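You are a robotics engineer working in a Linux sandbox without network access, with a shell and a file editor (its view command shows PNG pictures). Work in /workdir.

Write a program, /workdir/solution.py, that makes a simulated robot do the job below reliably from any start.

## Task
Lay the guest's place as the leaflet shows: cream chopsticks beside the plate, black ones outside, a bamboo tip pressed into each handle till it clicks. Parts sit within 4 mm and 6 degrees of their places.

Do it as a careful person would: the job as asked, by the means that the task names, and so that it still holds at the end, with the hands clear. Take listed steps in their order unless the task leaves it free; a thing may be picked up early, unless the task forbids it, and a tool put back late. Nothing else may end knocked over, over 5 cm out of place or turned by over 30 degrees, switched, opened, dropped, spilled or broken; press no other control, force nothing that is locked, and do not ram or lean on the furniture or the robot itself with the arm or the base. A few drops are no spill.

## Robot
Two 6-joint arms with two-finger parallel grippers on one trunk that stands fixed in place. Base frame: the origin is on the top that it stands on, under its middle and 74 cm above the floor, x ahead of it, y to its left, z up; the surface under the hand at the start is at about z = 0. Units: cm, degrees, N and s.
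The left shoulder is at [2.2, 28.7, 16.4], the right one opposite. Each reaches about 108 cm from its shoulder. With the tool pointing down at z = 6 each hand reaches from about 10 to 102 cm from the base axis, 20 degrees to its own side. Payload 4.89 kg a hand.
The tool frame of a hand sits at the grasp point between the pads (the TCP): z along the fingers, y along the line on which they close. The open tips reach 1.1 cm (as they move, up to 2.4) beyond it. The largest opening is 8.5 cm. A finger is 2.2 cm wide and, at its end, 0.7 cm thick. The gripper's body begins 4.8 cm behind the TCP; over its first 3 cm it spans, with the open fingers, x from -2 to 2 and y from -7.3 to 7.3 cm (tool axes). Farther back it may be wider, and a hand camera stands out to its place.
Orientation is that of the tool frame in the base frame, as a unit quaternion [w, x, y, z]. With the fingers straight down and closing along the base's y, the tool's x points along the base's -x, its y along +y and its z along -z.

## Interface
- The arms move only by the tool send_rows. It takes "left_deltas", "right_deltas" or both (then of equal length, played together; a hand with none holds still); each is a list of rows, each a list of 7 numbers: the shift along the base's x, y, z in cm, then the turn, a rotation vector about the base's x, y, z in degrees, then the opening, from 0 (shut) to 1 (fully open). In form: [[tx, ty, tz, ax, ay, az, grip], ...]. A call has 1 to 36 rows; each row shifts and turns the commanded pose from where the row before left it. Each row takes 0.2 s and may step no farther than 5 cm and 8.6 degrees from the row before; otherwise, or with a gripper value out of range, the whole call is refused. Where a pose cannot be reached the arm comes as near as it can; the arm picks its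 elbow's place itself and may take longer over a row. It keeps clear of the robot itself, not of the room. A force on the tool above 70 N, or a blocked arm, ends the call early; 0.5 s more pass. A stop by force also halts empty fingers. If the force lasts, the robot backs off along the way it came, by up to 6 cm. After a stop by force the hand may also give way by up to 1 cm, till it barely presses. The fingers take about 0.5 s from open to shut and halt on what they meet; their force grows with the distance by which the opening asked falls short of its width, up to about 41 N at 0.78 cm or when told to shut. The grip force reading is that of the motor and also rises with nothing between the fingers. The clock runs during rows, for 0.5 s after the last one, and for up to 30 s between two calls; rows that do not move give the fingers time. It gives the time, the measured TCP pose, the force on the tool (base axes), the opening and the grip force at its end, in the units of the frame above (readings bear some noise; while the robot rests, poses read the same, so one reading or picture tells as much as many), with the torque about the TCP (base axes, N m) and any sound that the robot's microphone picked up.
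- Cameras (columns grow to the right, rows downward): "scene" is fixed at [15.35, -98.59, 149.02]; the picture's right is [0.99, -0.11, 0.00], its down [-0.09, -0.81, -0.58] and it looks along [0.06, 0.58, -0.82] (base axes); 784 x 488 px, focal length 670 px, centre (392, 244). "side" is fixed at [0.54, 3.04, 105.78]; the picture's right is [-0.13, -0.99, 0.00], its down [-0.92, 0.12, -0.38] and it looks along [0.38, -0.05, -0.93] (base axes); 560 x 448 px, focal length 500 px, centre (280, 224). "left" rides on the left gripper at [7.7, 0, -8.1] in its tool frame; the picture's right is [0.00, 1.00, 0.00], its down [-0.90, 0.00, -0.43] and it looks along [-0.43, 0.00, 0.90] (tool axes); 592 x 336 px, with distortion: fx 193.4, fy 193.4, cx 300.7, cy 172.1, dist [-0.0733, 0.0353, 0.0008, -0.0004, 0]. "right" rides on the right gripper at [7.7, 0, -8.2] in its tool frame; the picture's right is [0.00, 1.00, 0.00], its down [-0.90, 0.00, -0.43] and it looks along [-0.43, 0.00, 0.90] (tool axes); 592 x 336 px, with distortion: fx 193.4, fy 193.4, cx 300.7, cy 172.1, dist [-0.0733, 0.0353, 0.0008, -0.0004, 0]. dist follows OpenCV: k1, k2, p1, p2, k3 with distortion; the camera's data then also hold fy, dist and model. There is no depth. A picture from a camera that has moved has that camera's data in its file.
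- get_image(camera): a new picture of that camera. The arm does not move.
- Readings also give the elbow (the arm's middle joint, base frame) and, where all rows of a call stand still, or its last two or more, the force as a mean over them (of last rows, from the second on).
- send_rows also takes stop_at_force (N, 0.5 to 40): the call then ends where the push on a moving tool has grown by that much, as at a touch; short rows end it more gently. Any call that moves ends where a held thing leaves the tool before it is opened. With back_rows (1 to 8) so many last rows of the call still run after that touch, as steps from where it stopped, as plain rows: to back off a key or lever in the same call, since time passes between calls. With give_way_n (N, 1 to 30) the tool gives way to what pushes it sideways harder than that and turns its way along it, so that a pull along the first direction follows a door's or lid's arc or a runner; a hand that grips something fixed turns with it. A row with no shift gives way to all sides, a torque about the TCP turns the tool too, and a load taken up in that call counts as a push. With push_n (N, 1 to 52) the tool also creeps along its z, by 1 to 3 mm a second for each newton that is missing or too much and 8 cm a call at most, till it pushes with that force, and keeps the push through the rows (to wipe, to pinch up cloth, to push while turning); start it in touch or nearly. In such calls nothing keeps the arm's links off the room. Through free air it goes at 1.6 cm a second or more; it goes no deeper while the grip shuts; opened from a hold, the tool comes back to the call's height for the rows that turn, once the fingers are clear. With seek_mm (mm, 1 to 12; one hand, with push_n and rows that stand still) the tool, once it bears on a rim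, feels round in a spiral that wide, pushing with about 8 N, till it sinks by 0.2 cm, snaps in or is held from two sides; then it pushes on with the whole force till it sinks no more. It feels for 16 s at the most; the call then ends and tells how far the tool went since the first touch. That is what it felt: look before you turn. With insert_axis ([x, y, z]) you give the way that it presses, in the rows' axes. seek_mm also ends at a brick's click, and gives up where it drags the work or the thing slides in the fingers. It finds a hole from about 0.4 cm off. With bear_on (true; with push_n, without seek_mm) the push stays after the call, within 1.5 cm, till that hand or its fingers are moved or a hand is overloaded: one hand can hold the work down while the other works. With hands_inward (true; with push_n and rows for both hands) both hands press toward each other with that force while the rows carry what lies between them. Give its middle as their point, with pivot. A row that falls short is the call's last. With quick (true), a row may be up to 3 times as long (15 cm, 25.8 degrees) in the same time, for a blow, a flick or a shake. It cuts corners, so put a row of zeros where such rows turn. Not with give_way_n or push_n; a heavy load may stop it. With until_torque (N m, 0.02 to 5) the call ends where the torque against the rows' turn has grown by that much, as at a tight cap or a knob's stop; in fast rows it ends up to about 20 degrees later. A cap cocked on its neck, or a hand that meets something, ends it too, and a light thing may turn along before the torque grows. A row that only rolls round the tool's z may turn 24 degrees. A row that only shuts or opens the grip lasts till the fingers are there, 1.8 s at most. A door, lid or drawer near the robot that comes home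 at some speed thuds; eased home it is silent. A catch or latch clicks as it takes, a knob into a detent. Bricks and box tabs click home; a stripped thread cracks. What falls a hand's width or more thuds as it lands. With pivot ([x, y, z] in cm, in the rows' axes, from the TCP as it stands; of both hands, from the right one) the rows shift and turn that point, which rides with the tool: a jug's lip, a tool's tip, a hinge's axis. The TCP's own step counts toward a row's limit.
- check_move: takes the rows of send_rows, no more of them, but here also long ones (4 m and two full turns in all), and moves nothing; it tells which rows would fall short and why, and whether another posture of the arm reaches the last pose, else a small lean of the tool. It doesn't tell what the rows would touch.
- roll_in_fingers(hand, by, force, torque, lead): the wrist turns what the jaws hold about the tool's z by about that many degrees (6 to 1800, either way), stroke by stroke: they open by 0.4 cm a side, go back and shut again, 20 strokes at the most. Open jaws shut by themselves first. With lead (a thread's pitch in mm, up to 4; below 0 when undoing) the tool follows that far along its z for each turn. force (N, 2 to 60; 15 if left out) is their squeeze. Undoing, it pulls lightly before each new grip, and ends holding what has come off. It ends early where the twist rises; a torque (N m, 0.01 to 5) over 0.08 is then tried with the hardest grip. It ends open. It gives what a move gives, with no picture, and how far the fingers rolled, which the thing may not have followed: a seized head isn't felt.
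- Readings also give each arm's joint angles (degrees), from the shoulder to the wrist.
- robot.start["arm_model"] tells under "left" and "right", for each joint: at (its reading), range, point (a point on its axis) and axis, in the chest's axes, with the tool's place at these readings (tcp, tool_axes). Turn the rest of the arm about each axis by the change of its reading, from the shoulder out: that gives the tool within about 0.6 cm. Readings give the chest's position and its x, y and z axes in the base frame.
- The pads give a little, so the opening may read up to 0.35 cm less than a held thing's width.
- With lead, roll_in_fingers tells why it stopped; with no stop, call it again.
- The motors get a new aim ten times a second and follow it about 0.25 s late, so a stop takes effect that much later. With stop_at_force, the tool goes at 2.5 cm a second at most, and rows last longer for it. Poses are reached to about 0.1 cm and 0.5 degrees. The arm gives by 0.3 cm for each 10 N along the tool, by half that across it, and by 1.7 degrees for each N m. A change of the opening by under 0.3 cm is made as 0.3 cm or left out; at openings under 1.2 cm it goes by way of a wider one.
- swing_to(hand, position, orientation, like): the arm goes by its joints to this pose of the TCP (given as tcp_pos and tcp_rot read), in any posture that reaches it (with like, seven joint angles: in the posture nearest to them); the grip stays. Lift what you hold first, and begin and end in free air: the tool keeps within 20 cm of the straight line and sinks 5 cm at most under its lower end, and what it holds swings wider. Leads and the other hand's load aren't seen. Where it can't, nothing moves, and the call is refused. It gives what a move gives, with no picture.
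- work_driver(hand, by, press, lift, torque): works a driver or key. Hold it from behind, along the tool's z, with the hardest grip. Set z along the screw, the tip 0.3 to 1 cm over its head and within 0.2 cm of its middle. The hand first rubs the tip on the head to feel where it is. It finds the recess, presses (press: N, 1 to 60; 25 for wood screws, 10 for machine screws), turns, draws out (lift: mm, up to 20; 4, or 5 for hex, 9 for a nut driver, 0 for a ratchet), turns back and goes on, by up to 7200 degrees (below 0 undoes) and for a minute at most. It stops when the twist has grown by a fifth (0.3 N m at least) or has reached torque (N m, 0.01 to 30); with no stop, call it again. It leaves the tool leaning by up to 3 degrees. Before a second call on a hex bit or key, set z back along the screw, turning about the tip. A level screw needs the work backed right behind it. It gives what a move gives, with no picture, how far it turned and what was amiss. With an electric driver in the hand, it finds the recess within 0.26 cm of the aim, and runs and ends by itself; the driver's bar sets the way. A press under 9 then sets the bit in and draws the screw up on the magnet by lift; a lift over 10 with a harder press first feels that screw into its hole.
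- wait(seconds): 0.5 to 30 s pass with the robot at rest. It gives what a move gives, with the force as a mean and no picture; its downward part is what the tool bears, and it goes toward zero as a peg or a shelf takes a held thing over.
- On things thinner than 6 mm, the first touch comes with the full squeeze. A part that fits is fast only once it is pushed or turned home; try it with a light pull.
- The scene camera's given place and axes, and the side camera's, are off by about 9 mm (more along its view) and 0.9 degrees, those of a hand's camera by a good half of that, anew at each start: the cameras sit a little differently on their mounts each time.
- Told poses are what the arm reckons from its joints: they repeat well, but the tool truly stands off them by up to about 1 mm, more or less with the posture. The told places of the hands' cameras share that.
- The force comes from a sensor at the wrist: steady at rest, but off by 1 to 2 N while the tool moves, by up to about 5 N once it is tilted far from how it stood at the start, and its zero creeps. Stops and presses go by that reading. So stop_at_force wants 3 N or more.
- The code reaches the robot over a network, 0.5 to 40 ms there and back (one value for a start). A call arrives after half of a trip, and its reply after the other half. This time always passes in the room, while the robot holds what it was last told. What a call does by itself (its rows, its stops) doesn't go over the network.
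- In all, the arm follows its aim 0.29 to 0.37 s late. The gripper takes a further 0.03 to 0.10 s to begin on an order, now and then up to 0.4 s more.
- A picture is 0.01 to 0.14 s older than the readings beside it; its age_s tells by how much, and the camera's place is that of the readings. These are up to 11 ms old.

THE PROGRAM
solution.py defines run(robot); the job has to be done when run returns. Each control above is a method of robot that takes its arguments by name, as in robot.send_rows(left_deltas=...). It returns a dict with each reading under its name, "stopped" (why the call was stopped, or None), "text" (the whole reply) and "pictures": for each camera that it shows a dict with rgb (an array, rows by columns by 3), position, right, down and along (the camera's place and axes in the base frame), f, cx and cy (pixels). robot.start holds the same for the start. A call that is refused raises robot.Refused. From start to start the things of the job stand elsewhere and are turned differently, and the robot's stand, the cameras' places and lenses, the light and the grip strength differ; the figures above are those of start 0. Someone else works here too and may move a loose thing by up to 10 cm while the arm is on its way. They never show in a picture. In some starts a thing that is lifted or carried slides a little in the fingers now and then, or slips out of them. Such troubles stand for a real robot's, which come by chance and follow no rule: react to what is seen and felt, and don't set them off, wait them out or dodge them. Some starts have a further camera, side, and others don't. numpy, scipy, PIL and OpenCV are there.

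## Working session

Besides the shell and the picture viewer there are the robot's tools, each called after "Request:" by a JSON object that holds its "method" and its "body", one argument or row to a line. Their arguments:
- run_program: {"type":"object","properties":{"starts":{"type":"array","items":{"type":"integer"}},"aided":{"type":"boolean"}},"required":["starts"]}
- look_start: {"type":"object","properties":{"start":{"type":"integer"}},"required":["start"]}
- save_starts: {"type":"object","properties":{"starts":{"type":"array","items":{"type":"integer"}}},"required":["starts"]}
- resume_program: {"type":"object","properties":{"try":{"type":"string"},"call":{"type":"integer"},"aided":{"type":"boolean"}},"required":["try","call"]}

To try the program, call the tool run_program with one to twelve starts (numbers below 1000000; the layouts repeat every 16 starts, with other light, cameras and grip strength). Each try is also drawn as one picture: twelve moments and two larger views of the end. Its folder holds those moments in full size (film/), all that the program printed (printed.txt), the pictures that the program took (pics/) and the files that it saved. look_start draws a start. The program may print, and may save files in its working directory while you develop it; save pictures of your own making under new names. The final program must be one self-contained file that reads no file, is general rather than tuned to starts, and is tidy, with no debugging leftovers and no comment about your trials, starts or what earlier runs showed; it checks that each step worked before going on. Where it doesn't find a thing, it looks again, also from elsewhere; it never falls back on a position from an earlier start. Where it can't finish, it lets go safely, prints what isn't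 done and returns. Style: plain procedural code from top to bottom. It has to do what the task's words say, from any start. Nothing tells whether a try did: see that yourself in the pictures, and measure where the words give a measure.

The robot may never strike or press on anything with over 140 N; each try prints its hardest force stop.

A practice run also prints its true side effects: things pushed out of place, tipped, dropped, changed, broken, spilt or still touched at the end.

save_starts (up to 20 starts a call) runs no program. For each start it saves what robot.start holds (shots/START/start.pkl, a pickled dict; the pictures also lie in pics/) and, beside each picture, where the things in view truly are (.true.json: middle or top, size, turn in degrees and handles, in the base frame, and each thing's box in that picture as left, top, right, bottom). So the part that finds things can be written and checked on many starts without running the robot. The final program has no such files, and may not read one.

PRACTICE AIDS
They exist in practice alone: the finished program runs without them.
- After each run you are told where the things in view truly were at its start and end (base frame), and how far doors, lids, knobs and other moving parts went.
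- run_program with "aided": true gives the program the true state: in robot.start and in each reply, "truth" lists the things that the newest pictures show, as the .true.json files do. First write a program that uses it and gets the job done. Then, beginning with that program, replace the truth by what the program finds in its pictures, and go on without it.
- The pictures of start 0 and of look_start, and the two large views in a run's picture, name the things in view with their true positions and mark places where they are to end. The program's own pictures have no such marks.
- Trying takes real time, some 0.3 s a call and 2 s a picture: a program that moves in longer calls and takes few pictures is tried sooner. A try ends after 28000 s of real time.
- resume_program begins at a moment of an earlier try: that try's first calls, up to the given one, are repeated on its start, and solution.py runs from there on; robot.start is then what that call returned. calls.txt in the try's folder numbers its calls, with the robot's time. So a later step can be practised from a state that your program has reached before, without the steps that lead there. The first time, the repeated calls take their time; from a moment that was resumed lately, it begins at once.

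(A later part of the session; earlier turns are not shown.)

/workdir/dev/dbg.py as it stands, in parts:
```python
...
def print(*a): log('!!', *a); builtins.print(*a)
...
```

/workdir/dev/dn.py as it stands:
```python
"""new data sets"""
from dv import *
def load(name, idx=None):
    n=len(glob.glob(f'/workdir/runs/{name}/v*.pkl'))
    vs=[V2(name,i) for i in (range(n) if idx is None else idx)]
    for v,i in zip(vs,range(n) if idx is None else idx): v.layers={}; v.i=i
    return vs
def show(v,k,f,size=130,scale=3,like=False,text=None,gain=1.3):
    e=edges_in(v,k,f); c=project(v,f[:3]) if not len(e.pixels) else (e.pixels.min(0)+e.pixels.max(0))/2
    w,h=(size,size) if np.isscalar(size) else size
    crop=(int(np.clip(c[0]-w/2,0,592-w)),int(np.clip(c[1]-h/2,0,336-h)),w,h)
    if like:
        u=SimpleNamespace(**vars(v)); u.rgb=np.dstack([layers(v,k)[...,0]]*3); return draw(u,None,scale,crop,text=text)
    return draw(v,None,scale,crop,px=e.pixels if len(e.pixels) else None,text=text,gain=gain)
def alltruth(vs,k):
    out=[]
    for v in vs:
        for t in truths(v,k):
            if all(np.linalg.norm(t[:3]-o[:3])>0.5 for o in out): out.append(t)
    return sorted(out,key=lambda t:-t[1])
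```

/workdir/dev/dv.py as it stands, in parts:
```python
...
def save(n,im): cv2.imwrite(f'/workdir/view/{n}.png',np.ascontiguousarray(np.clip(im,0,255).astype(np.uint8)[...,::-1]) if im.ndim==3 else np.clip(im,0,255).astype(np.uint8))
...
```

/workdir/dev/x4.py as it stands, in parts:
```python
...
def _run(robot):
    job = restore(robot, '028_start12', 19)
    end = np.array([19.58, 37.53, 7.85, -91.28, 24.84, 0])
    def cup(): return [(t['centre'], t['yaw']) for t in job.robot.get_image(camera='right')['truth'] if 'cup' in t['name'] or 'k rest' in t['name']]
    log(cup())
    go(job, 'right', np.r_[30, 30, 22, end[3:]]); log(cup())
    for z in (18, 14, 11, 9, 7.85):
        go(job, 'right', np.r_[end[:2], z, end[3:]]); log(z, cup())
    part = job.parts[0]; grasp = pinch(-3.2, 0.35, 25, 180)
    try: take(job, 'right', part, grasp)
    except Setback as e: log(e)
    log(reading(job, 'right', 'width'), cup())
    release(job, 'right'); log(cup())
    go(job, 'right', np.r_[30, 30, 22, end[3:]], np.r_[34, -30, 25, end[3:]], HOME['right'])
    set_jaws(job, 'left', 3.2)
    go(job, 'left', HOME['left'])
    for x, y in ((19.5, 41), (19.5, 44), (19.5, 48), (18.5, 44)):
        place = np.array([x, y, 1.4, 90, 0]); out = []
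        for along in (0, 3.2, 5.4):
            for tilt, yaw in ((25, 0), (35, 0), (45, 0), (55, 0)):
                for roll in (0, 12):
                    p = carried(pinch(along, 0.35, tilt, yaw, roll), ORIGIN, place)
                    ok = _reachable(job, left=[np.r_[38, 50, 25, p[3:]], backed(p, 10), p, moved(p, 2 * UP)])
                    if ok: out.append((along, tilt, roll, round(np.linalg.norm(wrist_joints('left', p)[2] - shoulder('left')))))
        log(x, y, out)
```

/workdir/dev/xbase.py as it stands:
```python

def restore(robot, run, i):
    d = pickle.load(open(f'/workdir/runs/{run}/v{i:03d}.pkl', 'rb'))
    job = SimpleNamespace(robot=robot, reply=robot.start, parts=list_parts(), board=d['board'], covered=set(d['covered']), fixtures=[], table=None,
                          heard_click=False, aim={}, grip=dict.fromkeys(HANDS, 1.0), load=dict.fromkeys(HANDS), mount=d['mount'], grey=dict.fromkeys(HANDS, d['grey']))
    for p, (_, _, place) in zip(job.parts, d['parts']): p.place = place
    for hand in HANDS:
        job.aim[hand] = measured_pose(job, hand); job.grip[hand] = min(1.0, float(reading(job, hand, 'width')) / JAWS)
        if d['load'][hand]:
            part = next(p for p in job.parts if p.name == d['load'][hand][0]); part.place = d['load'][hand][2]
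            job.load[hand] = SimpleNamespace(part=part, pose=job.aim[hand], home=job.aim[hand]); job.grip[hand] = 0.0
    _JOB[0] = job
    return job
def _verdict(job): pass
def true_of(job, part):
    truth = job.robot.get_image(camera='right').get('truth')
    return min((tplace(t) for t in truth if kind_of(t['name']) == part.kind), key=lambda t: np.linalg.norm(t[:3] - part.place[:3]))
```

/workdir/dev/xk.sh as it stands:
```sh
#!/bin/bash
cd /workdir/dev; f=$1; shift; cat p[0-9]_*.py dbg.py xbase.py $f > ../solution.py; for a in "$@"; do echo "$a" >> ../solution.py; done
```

```bash
cd /workdir/runs; grep -v miss 031_start12/log.txt | cut -c1-260
```

```text
[([19.8, 43.7, 1.4], -91.0), ([24.4, 32.6, 3.1], -91.0)]
[([19.8, 43.7, 1.4], -91.0), ([24.4, 32.6, 3.1], -91.0)]
18 [([19.8, 43.7, 1.4], -91.0), ([24.4, 32.6, 3.1], -91.0)]
14 [([19.8, 43.7, 1.4], -91.0), ([24.4, 32.6, 3.1], -91.0)]
11 [([19.8, 43.7, 1.4], -91.0), ([25.9, 38.3, 3.1], -96.0)]
9 [([19.8, 43.7, 1.4], -91.0), ([26.1, 38.8, 3.1], -97.0)]
7.85 [([19.8, 43.7, 1.4], -91.0), ([26.1, 38.8, 3.1], -97.0)]
!! ^^^^^^^^
  File "solution.py", line 127, in carried
    return pose_of(to_base(end, to_thing(start, pose[:3])), thing_axes(end) @ thing_axes(start).T @ tool_axes(pose))
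                   ~~~~~~~^^^^^^^^^^^^^^^^^^^^^^^^^^^^^^^^
  File "solution.py", line 110, in to_base
    return np.asarray(points, float) @ thing_axes(place).T + place[:3]
                                       ~~~~~~~~~~^^^^^^^
  File "solution.py", line 105, in thing_axes
    along, left = heading(place[3], place[4]), heading(place[3] + 90)
                          ~~~~~^^^
TypeError: 'NoneType' object is not subscriptable

!! calls {'get_image': 7, 'send_rows': 6} real 17 cpu 1
```

```bash
cd /workdir/dev; sed -i "s/restore(robot, '028_start12', 19)/restore(robot, '028_start12', 20)/" x4.py; ./xk.sh x4.py
```

```text
(no output)
```

Request:
{"method": "resume_program", "body": {
  "try": "028_start12",
  "call": 74,
  "aided": true
}}

```text
start 12: the program ran to its end; ended at 140 s after 123 calls; force stops 0; side effects: none; picture: runs/032_start12/film.png
truly, at the start (base frame, cm): lacquer place board middle [32.2, 3.3, 0.7], turned -90.0 degrees; chopstick rest middle [19.8, 43.7, 1.4], turned -91.0 degrees; bone plate middle [36.8, 40.2, 1.7], turned -91.0 degrees; handleless cup middle [24.4, 32.6, 3.1], turned -91.0 degrees; cream chopstick handle middle [24.5, -22.0, 2.2], turned -88.0 degrees; cream chopstick handle middle [24.7, -27.0, 2.2], turned -88.0 degrees; black chopstick handle middle [24.9, -32.0, 2.2], turned -88.0 degrees; black chopstick handle middle [25.0, -37.0, 2.2], turned -88.0 degrees; bamboo tip middle [39.6, -21.6, 2.0], turned -88.0 degrees; bamboo tip middle [39.8, -26.6, 2.0], turned -88.0 degrees; bamboo tip middle [39.9, -31.5, 2.0], turned -88.0 degrees; bamboo tip middle [40.1, -36.6, 2.0], turned -88.0 degrees; place setting leaflet middle [59.0, -2.0, 13.3], turned -87.0 degrees
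truly, at the end (base frame, cm): lacquer place board middle [32.2, 3.3, 0.7], turned -90.0 degrees; chopstick rest middle [19.9, 43.7, 1.4], turned -91.0 degrees; bone plate middle [36.8, 40.2, 1.7], turned -91.0 degrees; handleless cup middle [26.1, 38.8, 3.1], turned -97.0 degrees; cream chopstick handle middle [24.5, -22.0, 2.2], turned -88.0 degrees; cream chopstick handle middle [24.7, -27.0, 2.2], turned -88.0 degrees; black chopstick handle middle [24.9, -32.0, 2.2], turned -88.0 degrees; black chopstick handle middle [25.0, -37.0, 2.2], turned -88.0 degrees; bamboo tip middle [39.6, -21.6, 2.0], turned -88.0 degrees; bamboo tip middle [39.8, -26.6, 2.0], turned -88.0 degrees; bamboo tip middle [39.9, -31.5, 2.0], turned -88.0 degrees; bamboo tip middle [40.1, -36.6, 2.0], turned -88.0 degrees; china tray middle [30.8, 40.3, 0.7], turned -91.0 degrees; red napkin middle [51.5, -83.9, 2.3], its own corners [[47.6, -81.2, 0.1], [51.3, -93.6, 0.1], [55.8, -82.3, 3.9], [54.8, -72.1, 0.4]], 18% lying open; chopstick tray middle [30.7, -29.4, 1.1], turned -88.0 degrees
calls {'get_image': 10, 'send_rows': 16, 'check_move': 97} real 69 cpu 1
```

```bash
cd /workdir/runs; grep -v miss 032_start12/log.txt | cut -c1-360 | tail -n +8
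```

```text
get_image keys ['stopped', 'text', 'taken', 'truth', 'pictures']
  [v000 right take call 16]
     sight rest moved [-0.05  0.06  0.    0.3   0.  ] err [ 0.01 -0.11  0.    0.15  0.  ] clar [1.31]
  >> 123.3 right take : stopped in row 20 (right hand): touch [0.8 0.2 1.1] 3.19
     feel right ['take'] asked 4.00 went 3.40 aside [-0.06  0.   -0.  ] True [0.8 0.2 1.1]
2.08 [([19.9, 43.7, 1.4], -91.0), ([26.1, 38.8, 3.1], -97.0)]
[([19.9, 43.7, 1.4], -91.0), ([26.1, 38.8, 3.1], -97.0)]
19.5 41 [(3.2, 55, 12, 23), (5.4, 45, 12, 22), (5.4, 55, 0, 23), (5.4, 55, 12, 25)]
19.5 44 [(0, 55, 12, 23), (3.2, 45, 12, 23), (3.2, 55, 0, 24), (3.2, 55, 12, 26), (5.4, 35, 12, 22), (5.4, 45, 0, 23), (5.4, 45, 12, 25), (5.4, 55, 0, 26), (5.4, 55, 12, 27)]
19.5 48 [(0, 45, 12, 24), (0, 55, 0, 25), (0, 55, 12, 26), (3.2, 25, 12, 20), (3.2, 35, 12, 23), (3.2, 45, 0, 24), (3.2, 45, 12, 26), (3.2, 55, 0, 28), (3.2, 55, 12, 29), (5.4, 25, 12, 22), (5.4, 35, 0, 23), (5.4, 35, 12, 25), (5.4, 45, 0, 26), (5.4, 45, 12, 28), (5.4, 55, 0, 30), (5.4, 55, 12, 31)]
18.5 44 [(3.2, 45, 12, 22), (3.2, 55, 0, 23), (3.2, 55, 12, 25), (5.4, 35, 12, 21), (5.4, 45, 0, 22), (5.4, 45, 12, 24), (5.4, 55, 0, 26), (5.4, 55, 12, 27)]
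!! calls {'get_image': 10, 'send_rows': 16, 'check_move': 97} real 69 cpu 1
```

```bash
cd /workdir/dev; for s in 5 6 8 9 11 13 15; do echo "== $s"; grep '^final' ../runs/028_start$s/log.txt | sed 's/final //; s/chopstick //; s/ handle//' | tr '\n' ' ' | tr -s ' '; echo; grep 'inspect' ../runs/028_start$s/log.txt | grep -v '\[v\|miss\|unreach' | sed 's/ *inspect //; s/board err.*//; s/chopstick //; s/ handle//' | head -14 | tr '\n' ' ' | tr -s ' '; echo; done; cat t28.py
```

```text
== 5
rest [-0.02 0.11 -0. ] cream 1 [-0.05 0.08 -0.04] cream 2 [-0.05 -0.06 -0.04] black 3 [-0.05 0.12 -0.04] black 4 [-0.05 0.17 -0.04] tip 1 [-0.09 0.03 -0.05] tip 2 [-0.09 -0.11 -0.15] tip 3 [-0.09 0.07 -0.05] tip 4 [ 0.01 0.13 -0.05] cup [-0.02 -0.05 0. ] plate [-0.24 -0.08 0. ] 
rest True [0.05 0.04] cream 1 False [-0.01 0.24] cream 1 True [0.02 0.13] cream 2 True [0. 0.2] black 3 True [0.11 0.04] black 4 True [0.08 0.02] cream 1 True [0.01 0.22] cream 2 True [-0.05 0.12] black 3 True [ 0. -0.04] black 4 True [0.12 0.02] cup False [ 0.12 -0.27] cup True [ 0.07 -0.09] plate True [-0.11 -0.07] rest True [-0.04 0.03] 
== 6
rest [-0.04 0.07 -0. ] cream 1 [ 0.04 0.14 -0.04] cream 2 [ 0.06 -0.1 -0.04] black 3 [-0.03 -0.06 -0.04] black 4 [-0.03 0.01 -0.04] tip 1 [ 0.02 0.11 -0.05] tip 2 [ 0.04 -0.12 -0.15] tip 3 [ 0.05 -0.08 -0.05] tip 4 [-0.05 -0.02 -0.05] cup [-0.08 -0.07 0. ] plate [ 0.05 -0.02 0. ] 
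rest True [-0.02 -0.03] cream 1 True [-0. 0.15] cream 2 True [-0.01 0.13] black 3 True [ 0.01 -0.06] black 4 True [0.07 0.08] cream 1 False [-0.12 -0.21] cream 1 False [-0.01 0.34] cream 1 False [-0.04 0.3 ] cream 1 True [0.02 0.2 ] cream 2 True [ 0.12 -0.03] black 3 True [ 0.02 -0.05] black 4 True [ 0. -0.08] cup True [-0.01 -0.15] plate False [0.43 0.03] 
== 8
rest [ 0.05 0.12 -0. ] cream 1 [ 0.04 0. -0.04] cream 2 [ 0.04 -0.16 -0.04] black 3 [ 0.15 0.04 -0.04] black 4 [ 0.05 -0.03 -0.04] tip 1 [ 0.03 -0.04 -0.15] tip 2 [ 0.03 -0.21 -0.15] tip 3 [ 0.13 -0.01 -0.05] tip 4 [ 0.13 -0.08 -0.15] cup [-0.13 0.03 -0. ] plate [-0.07 -0.01 0. ] 
rest True [ 0.04 -0.05] cream 1 True [0.13 0.07] cream 2 True [-0.05 -0.04] black 3 True [0.01 0.05] black 4 True [ 0.05 -0.03] cream 1 True [-0.07 0.09] cream 2 True [-0.08 -0.08] black 3 True [-0.03 -0.1 ] black 4 True [-0.09 -0.14] cup False [0.26 0.01] cup True [-0.06 -0.04] plate True [-0.08 -0.01] rest True [-0.05 -0.02] cream 1 True [-0.06 -0.02] 
== 9
rest [-0.01 0.14 -0. ] cream 1 [ 0.1 0.11 -0.04] cream 2 [ 0. -0.09 -0.04] black 3 [ 0.1 -0.08 -0.04] black 4 [ 0. -0.08 -0.04] tip 1 [ 0.08 0.06 -0.05] tip 2 [ 0.08 -0.04 -0.15] tip 3 [ 0.08 -0.13 -0.15] tip 4 [-0.02 -0.13 -0.15] cup [-0.05 0.11 0. ] plate [-0.03 -0.02 0. ] 
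rest True [-0.01 -0.07] cream 1 True [0.12 0.15] cream 2 True [-0.01 0.09] black 3 True [ 0.07 -0.03] black 4 True [ 0.01 -0.01] cream 1 False [-0.08 -0.26] cream 1 True [0.01 0.19] cream 2 False [-0.18 -0.2 ] cream 2 True [-0.03 -0.05] black 3 True [ 0.07 -0.11] black 4 True [ 0.08 -0.14] cup True [0.08 0.1 ] plate True [ 0.09 -0.01] rest True [-0.03 -0.01] 
== 11
rest [ 0.07 0.02 -0. ] cream 1 [ 0.07 -0.25 -0.04] cream 2 [ 0.07 -0.18 -0.04] black 3 [ 0.07 -0.13 -0.04] black 4 [ 0.07 -0.07 -0.04] tip 1 [ 0.11 -0.3 -0.15] tip 2 [ 0.01 -0.23 -0.15] tip 3 [ 0.11 -0.18 -0.15] tip 4 [ 0.12 -0.02 -0.05] cup [ 0.06 -0.08 0. ] plate [-0. -0.01 0. ] 
rest True [-0.1 0.05] cream 1 False [-0.09 0.27] cream 1 True [-0.05 -0.01] cream 2 True [0.06 0.03] black 3 True [0.19 0.02] black 4 True [0.18 0.02] cream 1 True [ 0.08 -0.21] cream 2 True [ 0.05 -0.21] black 3 True [ 0.1 -0.05] black 4 True [0.08 0.01] cup True [ 0.12 -0.03] plate True [ 0.05 -0.02] rest True [-0.01 -0.02] cream 1 True [-0.01 -0.22] 
== 13
rest [-0.02 0.16 -0. ] cream 1 [ 0.01 -0.09 -0.04] cream 2 [ 0.01 0.02 -0.04] black 3 [ 0.01 0.03 -0.04] black 4 [ 0.01 0.04 -0.04] tip 1 [-0.03 -0.14 -0.15] tip 2 [-0.03 -0.03 -0.15] tip 3 [-0.03 -0.02 -0.05] tip 4 [ 0.07 -0.01 -0.05] cup [-0.07 -0.01 -0. ] plate [-0.12 0.06 0. ] 
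rest True [-0.12 -0. ] cream 1 True [-0.02 -0.04] cream 2 True [0.02 0.04] black 3 True [ 0.05 -0.18] black 4 True [ 0.06 -0.08] cream 1 True [-0.08 0.01] cream 2 True [-0.05 0.05] black 3 True [-0.01 -0.09] black 4 True [-0. -0.06] cup True [ 0.09 -0.04] plate True [-0.05 0.06] rest True [-0.03 -0.02] cream 1 True [-0.06 -0.1 ] cream 2 True [-0.07 -0.06] 
== 15
rest [-0.02 0.07 -0. ] cream 1 [-0.07 0.08 -0.04] cream 2 [ 0.03 -0. -0.04] black 3 [ 0.04 0.08 -0.04] black 4 [ 0.04 -0.01 -0.04] tip 1 [-0.01 0.04 -0.05] tip 2 [ 0.09 -0.05 -0.05] tip 3 [-0.01 0.03 -0.05] tip 4 [-0.01 -0.05 -0.05] cup [-0.19 -0.12 0. ] plate [-0.19 0.04 0. ] 
rest True [-0.07 0.02] cream 1 True [-0.07 -0.03] cream 2 True [-0.06 0.01] black 3 True [ 0.17 -0.03] black 4 True [ 0.1 -0.04] cream 1 True [-0.06 -0.03] cream 2 True [-0.04 -0.07] black 3 True [ 0.16 -0.07] black 4 True [0.06 0.03] cup True [-0.03 -0.15] plate True [-0.13 0.01] rest True [-0.03 0.03] cream 1 True [0.01 0.04] cream 2 True [0.07 0.03] 
from dn import *
for name in sys.argv[1:]:
    print(name); last=None
    for v in load(name):
        if v.by[0] not in ('inspect','set_down','join','find_board') or v.board is None: continue
        bt=truths(v,'board')
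        if not bt or (v.by[0]!='inspect' and v.i%3): continue
        b,_,n=fit_board([v],v.board,v.mount,v.covered,FREE_BOARD)
        c=to_thing(b,v.at)
        print(v.i,v.by[0][:4],v.hand[0],'cam uv',np.round(c).astype(int),'yaw %4d'%v.pose[3],'n',n,'err',(b-bt[0])[:2],'%.2f'%b[3])
        if v.i>125: break
```

```bash
cd /workdir; ls -t view | head -100 | tr '\n' ' '; echo; ls dev | tr '\n' ' '; echo; grep -l -i 'leaf' dev/t*.py | tr '\n' ' '; python3 - <<'E'
import json,glob
f=glob.glob('/workdir/shots/*/pics/*side.true.json')+glob.glob('/workdir/shots/*/pics/*scene.true.json')
print(f[:2]); d=json.load(open(f[0])); print(type(d)); 
for t in (d if isinstance(d,list) else d.get('things',d)): print(str(t)[:260])
E
```

```text
a.png b.png c.png l2.png l1.png side_3.png side_2.png side_1.png side_0.png scene_3.png scene_2.png scene_1.png scene_0.png 
E_h.pkl aid.py cal.py cases_h.pkl dbg.py dn.py ds.py dv.py e1.py e2.py ed.py kin.py layouts.pkl mk.sh old p1_base.py p2_board.py p3_old.txt p3_things.py p4_search.py p5_plan.py p6_survey.py p7_steps.py probe1.py sim.py sumlog.sh t10.py t11.py t12.py t13.py t14.py t15.py t16.py t17.py t18.py t19.py t20.py t21.py t22.py t23.py t24.py t25.py t26.py t27.py t28.py t29.py t30.py t31.py t7.py t8.py t9.py t9b.py tf.py ts.py x1.py x2.py x3.py x4.py xbase.py xk.sh 
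dev/t10.py dev/t31.py ['/workdir/shots/3/pics/000_side.true.json', '/workdir/shots/8/pics/000_side.true.json']
<class 'dict'>
{'name': 'lacquer place board', 'centre': [32.2, 3.7, 0.7], 'size': [34.0, 28.0, 1.4], 'yaw': -91.0, 'tilt': 0, 'foot_top_z': [0.0, 1.4], 'box': [264, 189, 376, 267]}
{'name': 'chopstick rest', 'centre': [24.0, 40.5, 1.4], 'size': [12.4, 2.2, 1.8], 'yaw': -84.0, 'tilt': 0, 'foot_top_z': [0.5, 2.3], 'box': [306, 150, 313, 171]}
{'name': 'bone plate', 'centre': [41.2, 39.0, 1.7], 'size': [14.0, 14.0, 2.4], 'yaw': -84.0, 'tilt': 0, 'foot_top_z': [0.5, 2.9], 'box': [340, 153, 382, 174]}
{'name': 'handleless cup', 'centre': [29.8, 30.1, 3.1], 'size': [5.6, 5.5, 5.2], 'yaw': -84.0, 'tilt': 0, 'foot_top_z': [0.5, 5.7], 'box': [316, 161, 333, 182]}
{'name': 'cream chopstick handle', 'centre': [24.8, -21.6, 2.2], 'size': [0.9, 0.9, 16.5], 'yaw': -90.0, 'tilt': 90, 'foot_top_z': [1.7, 2.6], 'box': [253, 267, 318, 277]}
{'name': 'cream chopstick handle', 'centre': [24.9, -26.6, 2.2], 'size': [0.9, 0.9, 16.5], 'yaw': -90.0, 'tilt': 90, 'foot_top_z': [1.7, 2.6], 'box': [249, 279, 316, 290]}
{'name': 'black chopstick handle', 'centre': [24.9, -31.6, 2.2], 'size': [0.9, 0.9, 16.5], 'yaw': -90.0, 'tilt': 90, 'foot_top_z': [1.7, 2.6], 'box': [245, 292, 314, 303]}
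{'name': 'black chopstick handle', 'centre': [24.9, -36.6, 2.2], 'size': [0.9, 0.9, 16.5], 'yaw': -90.0, 'tilt': 90, 'foot_top_z': [1.7, 2.6], 'box': [241, 306, 312, 318]}
{'name': 'bamboo tip', 'centre': [39.9, -21.6, 2.0], 'size': [0.7, 0.7, 8.7], 'yaw': -89.0, 'tilt': 90, 'foot_top_z': [1.6, 2.4], 'box': [327, 275, 363, 280]}
{'name': 'bamboo tip', 'centre': [40.0, -26.6, 2.0], 'size': [0.7, 0.7, 8.7], 'yaw': -89.0, 'tilt': 90, 'foot_top_z': [1.6, 2.4], 'box': [326, 288, 362, 293]}
{'name': 'bamboo tip', 'centre': [40.0, -31.5, 2.0], 'size': [0.7, 0.7, 8.7], 'yaw': -90.0, 'tilt': 90, 'foot_top_z': [1.6, 2.4], 'box': [324, 301, 361, 307]}
{'name': 'bamboo tip', 'centre': [40.0, -36.6, 2.0], 'size': [0.7, 0.7, 8.7], 'yaw': -89.0, 'tilt': 90, 'foot_top_z': [1.6, 2.4], 'box': [322, 316, 360, 321]}
{'name': 'place setting leaflet', 'centre': [60.8, -0.1, 13.3], 'size': [42.0, 19.3, 26.5], 'yaw': -89.0, 'tilt': 0, 'foot_top_z': [0.0, 26.5], 'box': [390, 126, 470, 295]}
{'name': 'chopstick tray', 'centre': [30.8, -29.1, 1.1], 'size': [24.0, 31.0, 2.3], 'yaw': -90.0, 'tilt': 0, 'foot_top_z': [0.0, 2.3], 'box': [233, 261, 371, 340]}
{'name': 'china tray', 'centre': [35.2, 38.4, 0.7], 'size': [24.0, 31.0, 1.3], 'yaw': -84.0, 'tilt': 0, 'foot_top_z': [0.0, 1.3], 'box': [295, 149, 393, 188]}
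```

View /workdir/view/l1.png

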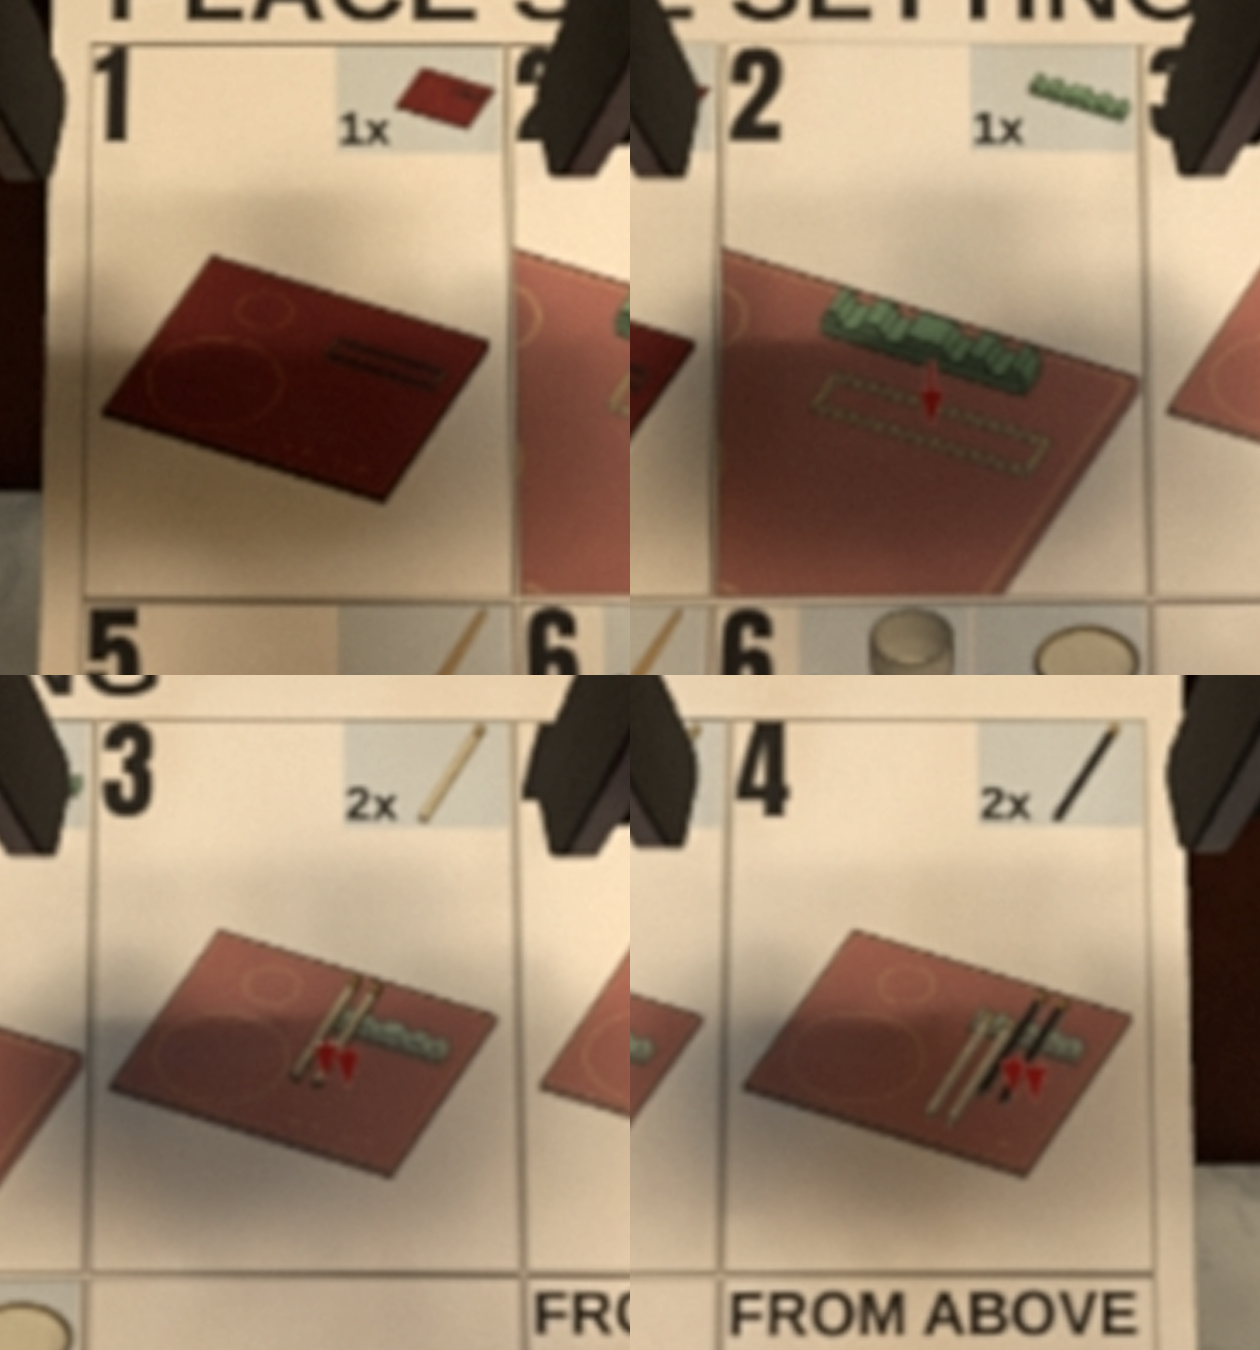

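View /workdir/view/l2.png

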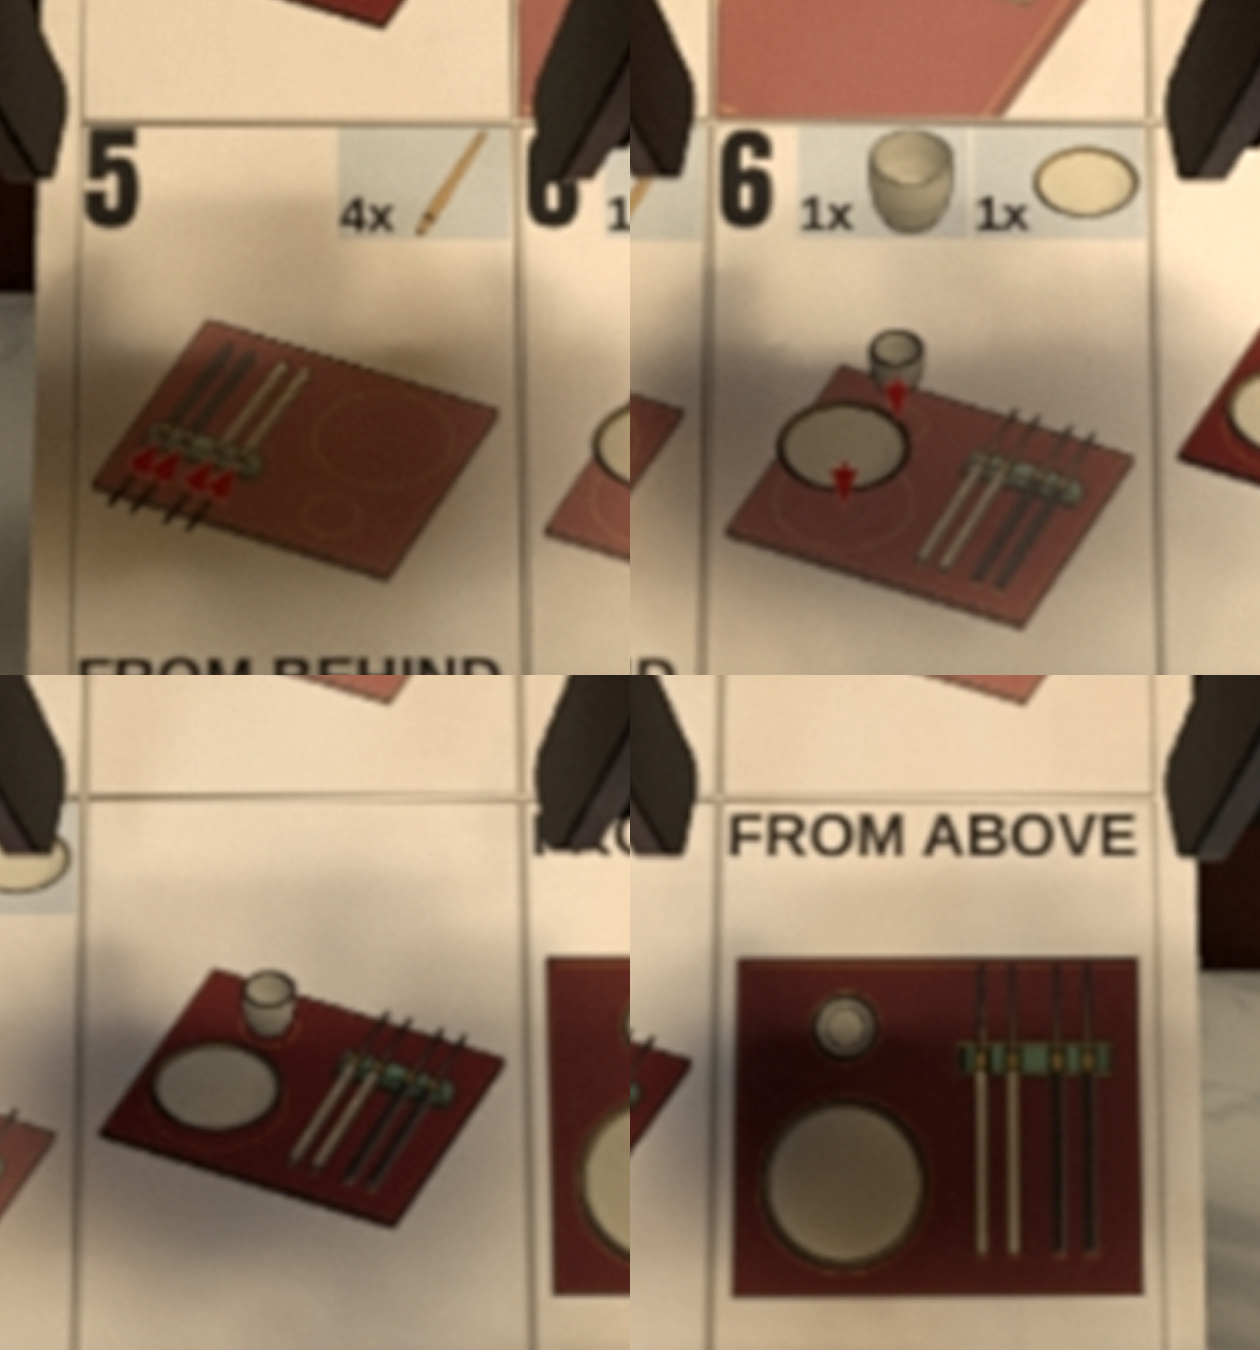

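```bash
cd /workdir/dev; ls old; grep -il 'leaf\|above' old/* t*.py e*.py probe1.py 2>/dev/null; cat probe1.py; ls ../runs | head -12 | tr '\n' ' '; ls ../runs/00[1-3]*/ | head -60 | tr '\n' ' '
```

```text
ba.py
e1.py
e10.py
e11.py
e12.py
e13.py
e2.py
e3.py
e4.py
e5.py
e6.py
e7.py
e8.py
e9.py
e_common.py
lib0.py
p1_base.py
p2_board.py
p3_things.py
p5_plan.py
p6_steps.py
t1.py
t2.py
t3.py
t4.py
t5.py
t6.py
util.py
vs.py
x_board0.py
old/e1.py
old/p1_base.py
old/p3_things.py
old/p5_plan.py
old/p6_steps.py
t10.py
t31.py
e1.py
e2.py
def _run(robot):
    job = SimpleNamespace(robot=robot, reply=robot.start, parts=[], fixtures=[], board=None, covered=set(),
                          aim={}, grip=dict.fromkeys(HANDS, 1.0), load=dict.fromkeys(HANDS), mount={hand: np.zeros(6) for hand in HANDS})
    for hand in HANDS:
        job.aim[hand] = measured_pose(job, hand)
        raised = np.r_[job.aim[hand][:2], max(job.aim[hand][2], 35.0), job.aim[hand][3:]]
        go(job, hand, raised, np.r_[38.0, raised[1:]])
    rest = [tplace(t) for t in robot.start['truth'] if kind_of(t['name']) == 'rest'][0]
    set_jaws(job, 'right', 3.2)
    out = open('log.txt', 'w')
    for lp in ([40, 10, 55, 0, 0, 0], [45, 35, 55, 0, 0, 0], [30, -5, 62, 0, 0, 0]):
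        go(job, 'left', np.array(lp, float))
        go(job, 'right', np.array([30, 10, 16, -90, 25, 0.]))
        print(lp, rest, file=out)
        for tilt in (15, 20, 25, 30, 35):
            row = []
            for along in (0, 1.6, 3.2, 4.5):
                p = carried(pinch(along, 0.35, tilt), ORIGIN, rest); q = moved(backed(p, 12), [4, -4, 0])
                row.append(''.join('Y' if _reachable(job, right=[q, x]) else '-' for x in (p, backed(p, 4.5), moved(p, 3 * UP))))
            print(tilt, row, file=out)
        go(job, 'right', np.array([38, -30, 16, -90, 25, 0.]))
002_start1 003_start0 004_start0 005_start0 006_start12 007_start12 008_start0 009_start0 010_start0 011_start0 012_start0 013_start0 ../runs/002_start1/: pics  ../runs/003_start0/: calls.txt film film.png leaf0.pkl leaf1.pkl leaf2.pkl leaf3.pkl leaf4.pkl leaf5.pkl leaf6.pkl leaf7.pkl leaf8.pkl pics printed.txt solution.py 
```

```bash
cd /workdir/dev; cat > t32.py <<'E'
import pickle,numpy as np,cv2
from scipy.optimize import least_squares
np.set_printoptions(precision=2,suppress=True,linewidth=200)
for n in range(9):
    d=pickle.load(open(f'/workdir/runs/003_start0/leaf{n}.pkl','rb'))
    K=np.array([[d['f'],0,d['cx']],[0,d['fy'],d['cy']],[0,0,1]]); 
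    S=4; K2=K.copy(); K2[:2]*=S
    mx,my=cv2.initUndistortRectifyMap(K,np.array(d['dist'],float),None,K2,(592*S,336*S),cv2.CV_32FC1)
    im=cv2.remap(d['rgb'],mx,my,cv2.INTER_CUBIC)[::-1,::-1]
    np.save(f'/tmp/leaf{n}.npy',im)
ims=[cv2.resize(np.load(f'/tmp/leaf{n}.npy'),None,fx=.18,fy=.18,interpolation=cv2.INTER_AREA) for n in range(9)]
cv2.imwrite('/workdir/view/a.png',np.vstack([np.hstack(ims[i:i+3]) for i in (0,3,6)])[...,::-1])
E
python3 t32.py
```

```text
(no output)
```

View /workdir/view/a.png

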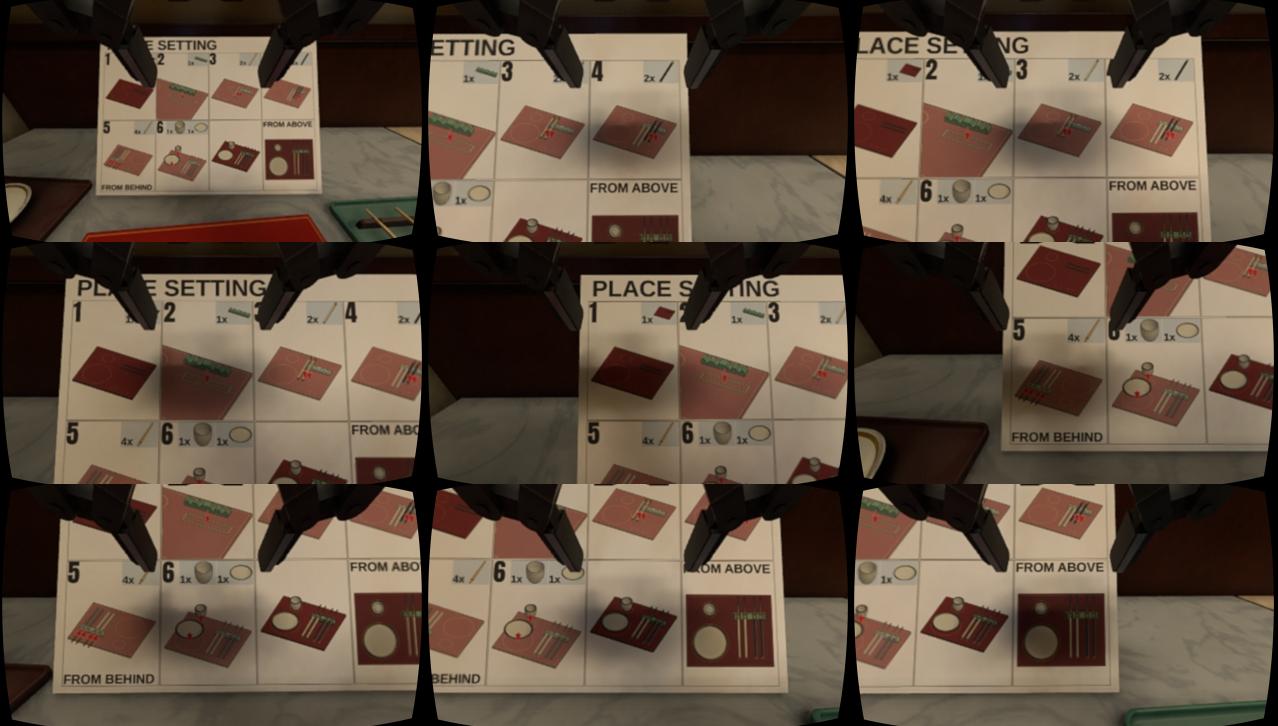

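```bash
cd /workdir/dev; cat > t33.py <<'E'
import numpy as np,cv2
np.set_printoptions(precision=2,suppress=True,linewidth=200)
R=20; out=[]
for n,c in ((7,[(686,595),(772,595),(774,667),(686,667)]),(8,[(1017,594),(1103,594),(1105,666),(1016,666)])):
    im=np.load(f'/tmp/leaf{n}.npy').astype(np.float32)
    c=(np.array(c,float)-[426*(n%3),242*2])/.18
    W,H=38*R,32*R
    dst=np.array([(2*R,2*R),(36*R,2*R),(36*R,30*R),(2*R,30*R)],np.float32)
    for it in range(4):
        M=cv2.getPerspectiveTransform(c.astype(np.float32),dst); r=cv2.warpPerspective(im,M,(W,H),flags=cv2.INTER_CUBIC); g=r[...,1]
        def edge(p):
            a,b=p[:12].mean(),p[-22:].min(); k=np.argmax(p<(a+b)/2); return k-1+(p[k-1]-(a+b)/2)/(p[k-1]-p[k])
        xs=np.arange(4*R,34*R,R); ys=np.arange(4*R,28*R,R)
        top=np.polyfit(xs,[edge(g[:60,x:x+R].mean(1)) for x in xs],1); bot=np.polyfit(xs,[H-1-edge(g[::-1][:60,x:x+R].mean(1)) for x in xs],1)
        lef=np.polyfit(ys,[edge(g[y:y+R,:60].mean(0)) for y in ys],1); rig=np.polyfit(ys,[W-1-edge(g[y:y+R,::-1][:,:60].mean(0)) for y in ys],1)
        cs=np.array([(np.polyval(s,y),np.polyval(t,x)) for (x,y),s,t in zip(dst,(lef,rig,rig,lef),(top,top,bot,bot))],np.float32)
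        c=cv2.perspectiveTransform(cs[None],np.linalg.inv(M))[0]
    v=16-np.arange(H)/R
    print(n)
    def prof(u,w=.15): return r[:,int((u-w+19)*R):int((u+w+19)*R)+1].mean(1)
    for u in (3.7,6.3,10.1,12.7):
        p=prof(u)[:,1]; print(u,'butt',np.array([np.interp(-x,-v,p) for x in np.arange(-11.4,-9.7,.1)]).round(0))
    p=prof(-7.8,.5)[:,1]
    for a,b in ((-12.8,-11),(1.4,3.2)): print('plate',a,np.array([np.interp(-x,-v,p) for x in np.arange(a,b,.1)]).round(0))
    p=(prof(3.7)+prof(6.3))[:,1]/2; print('ferrule 3.6',np.array([np.interp(-x,-v,p) for x in np.arange(3.6,7.1,.15)]).round(0))
    p=(prof(10.1)+prof(12.7))[:,0]/2; print('ferrule 3.6',np.array([np.interp(-x,-v,p) for x in np.arange(3.6,7.1,.15)]).round(0))
    p=prof(8.2,.5)[:,1]; print('rest 3.6   ',np.array([np.interp(-x,-v,p) for x in np.arange(3.6,7.4,.15)]).round(0))
    o=np.clip(r*1.8,0,255).astype(np.uint8)[:,380:]
    for vv in (-10.5,6.0,5.5,13.2): cv2.line(o,(0,int((16-vv)*R)),(30,int((16-vv)*R)),(0,255,255),1); cv2.line(o,(330,int((16-vv)*R)),(380,int((16-vv)*R)),(0,255,255),1)
    out.append(cv2.resize(o,None,fx=1.6,fy=1.6,interpolation=cv2.INTER_CUBIC))
cv2.imwrite('/workdir/view/a.png',np.hstack(out)[...,::-1])
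E
python3 t33.py
```

```text
7
3.7 butt [ 31.  32.  34.  37.  40.  44.  48.  51.  57.  62.  68.  77.  86.  94. 101. 104. 104. 104.]
6.3 butt [ 31.  31.  34.  37.  41.  46.  50.  53.  60.  64.  70.  81.  90.  99. 106. 109. 111. 112.]
10.1 butt [33. 34. 36. 39. 43. 48. 53. 57. 60. 61. 59. 54. 50. 44. 40. 38. 37. 36.]
12.7 butt [32. 34. 37. 40. 44. 50. 55. 59. 62. 62. 60. 55. 50. 44. 41. 39. 36. 35.]
plate -12.8 [26. 27. 29. 31. 34. 37. 39. 39. 37. 35. 35. 36. 39. 43. 45. 52. 59. 67. 77.]
plate 1.4 [93. 82. 68. 58. 51. 45. 44. 46. 46. 46. 46. 43. 38. 34. 30. 28. 27. 26.]
ferrule 3.6 [116. 117. 115. 113. 104.  95.  83.  76.  76.  81.  85.  87.  87.  86.  82.  78.  71.  65.  62.  62.  63.  64.  63.  61.]
ferrule 3.6 [ 49.  48.  47.  47.  51.  58.  71.  83.  97. 104. 110. 111. 111. 108. 102.  95.  87.  80.  76.  76.  78.  80.  81.  81.]
rest 3.6    [ 34.  33.  36.  42.  55.  67.  84.  96. 106. 107. 108. 107. 107. 107. 107. 106. 104. 100.  92.  83.  77.  71.  62.  52.  44.  37.]
8
3.7 butt [20. 21. 23. 25. 26. 29. 31. 34. 40. 45. 50. 56. 58. 61. 62. 63. 63. 63.]
6.3 butt [20. 21. 23. 24. 27. 30. 32. 36. 43. 48. 55. 61. 65. 68. 70. 71. 71. 72.]
10.1 butt [22. 23. 25. 28. 30. 33. 35. 36. 35. 32. 29. 27. 25. 23. 22. 22. 20. 20.]
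12.7 butt [23. 24. 26. 28. 31. 34. 35. 37. 36. 35. 32. 29. 26. 23. 22. 21. 20. 20.]
plate -12.8 [19. 19. 19. 21. 22. 24. 25. 25. 26. 26. 25. 26. 26. 27. 31. 35. 41. 49. 55.]
plate 1.4 [41. 34. 30. 25. 20. 17. 15. 14. 15. 16. 16. 16. 15. 14. 13. 11. 10.  9.]
ferrule 3.6 [63. 64. 64. 63. 58. 50. 43. 41. 42. 44. 47. 49. 50. 49. 44. 39. 35. 33. 33. 34. 35. 35. 34. 32.]
ferrule 3.6 [25. 24. 25. 26. 31. 36. 45. 52. 60. 64. 67. 67. 67. 64. 57. 49. 45. 43. 45. 47. 48. 48. 46. 46.]
rest 3.6    [15. 17. 22. 27. 35. 42. 50. 54. 58. 60. 61. 61. 61. 61. 61. 61. 60. 57. 55. 50. 45. 37. 29. 21. 18. 16.]
```

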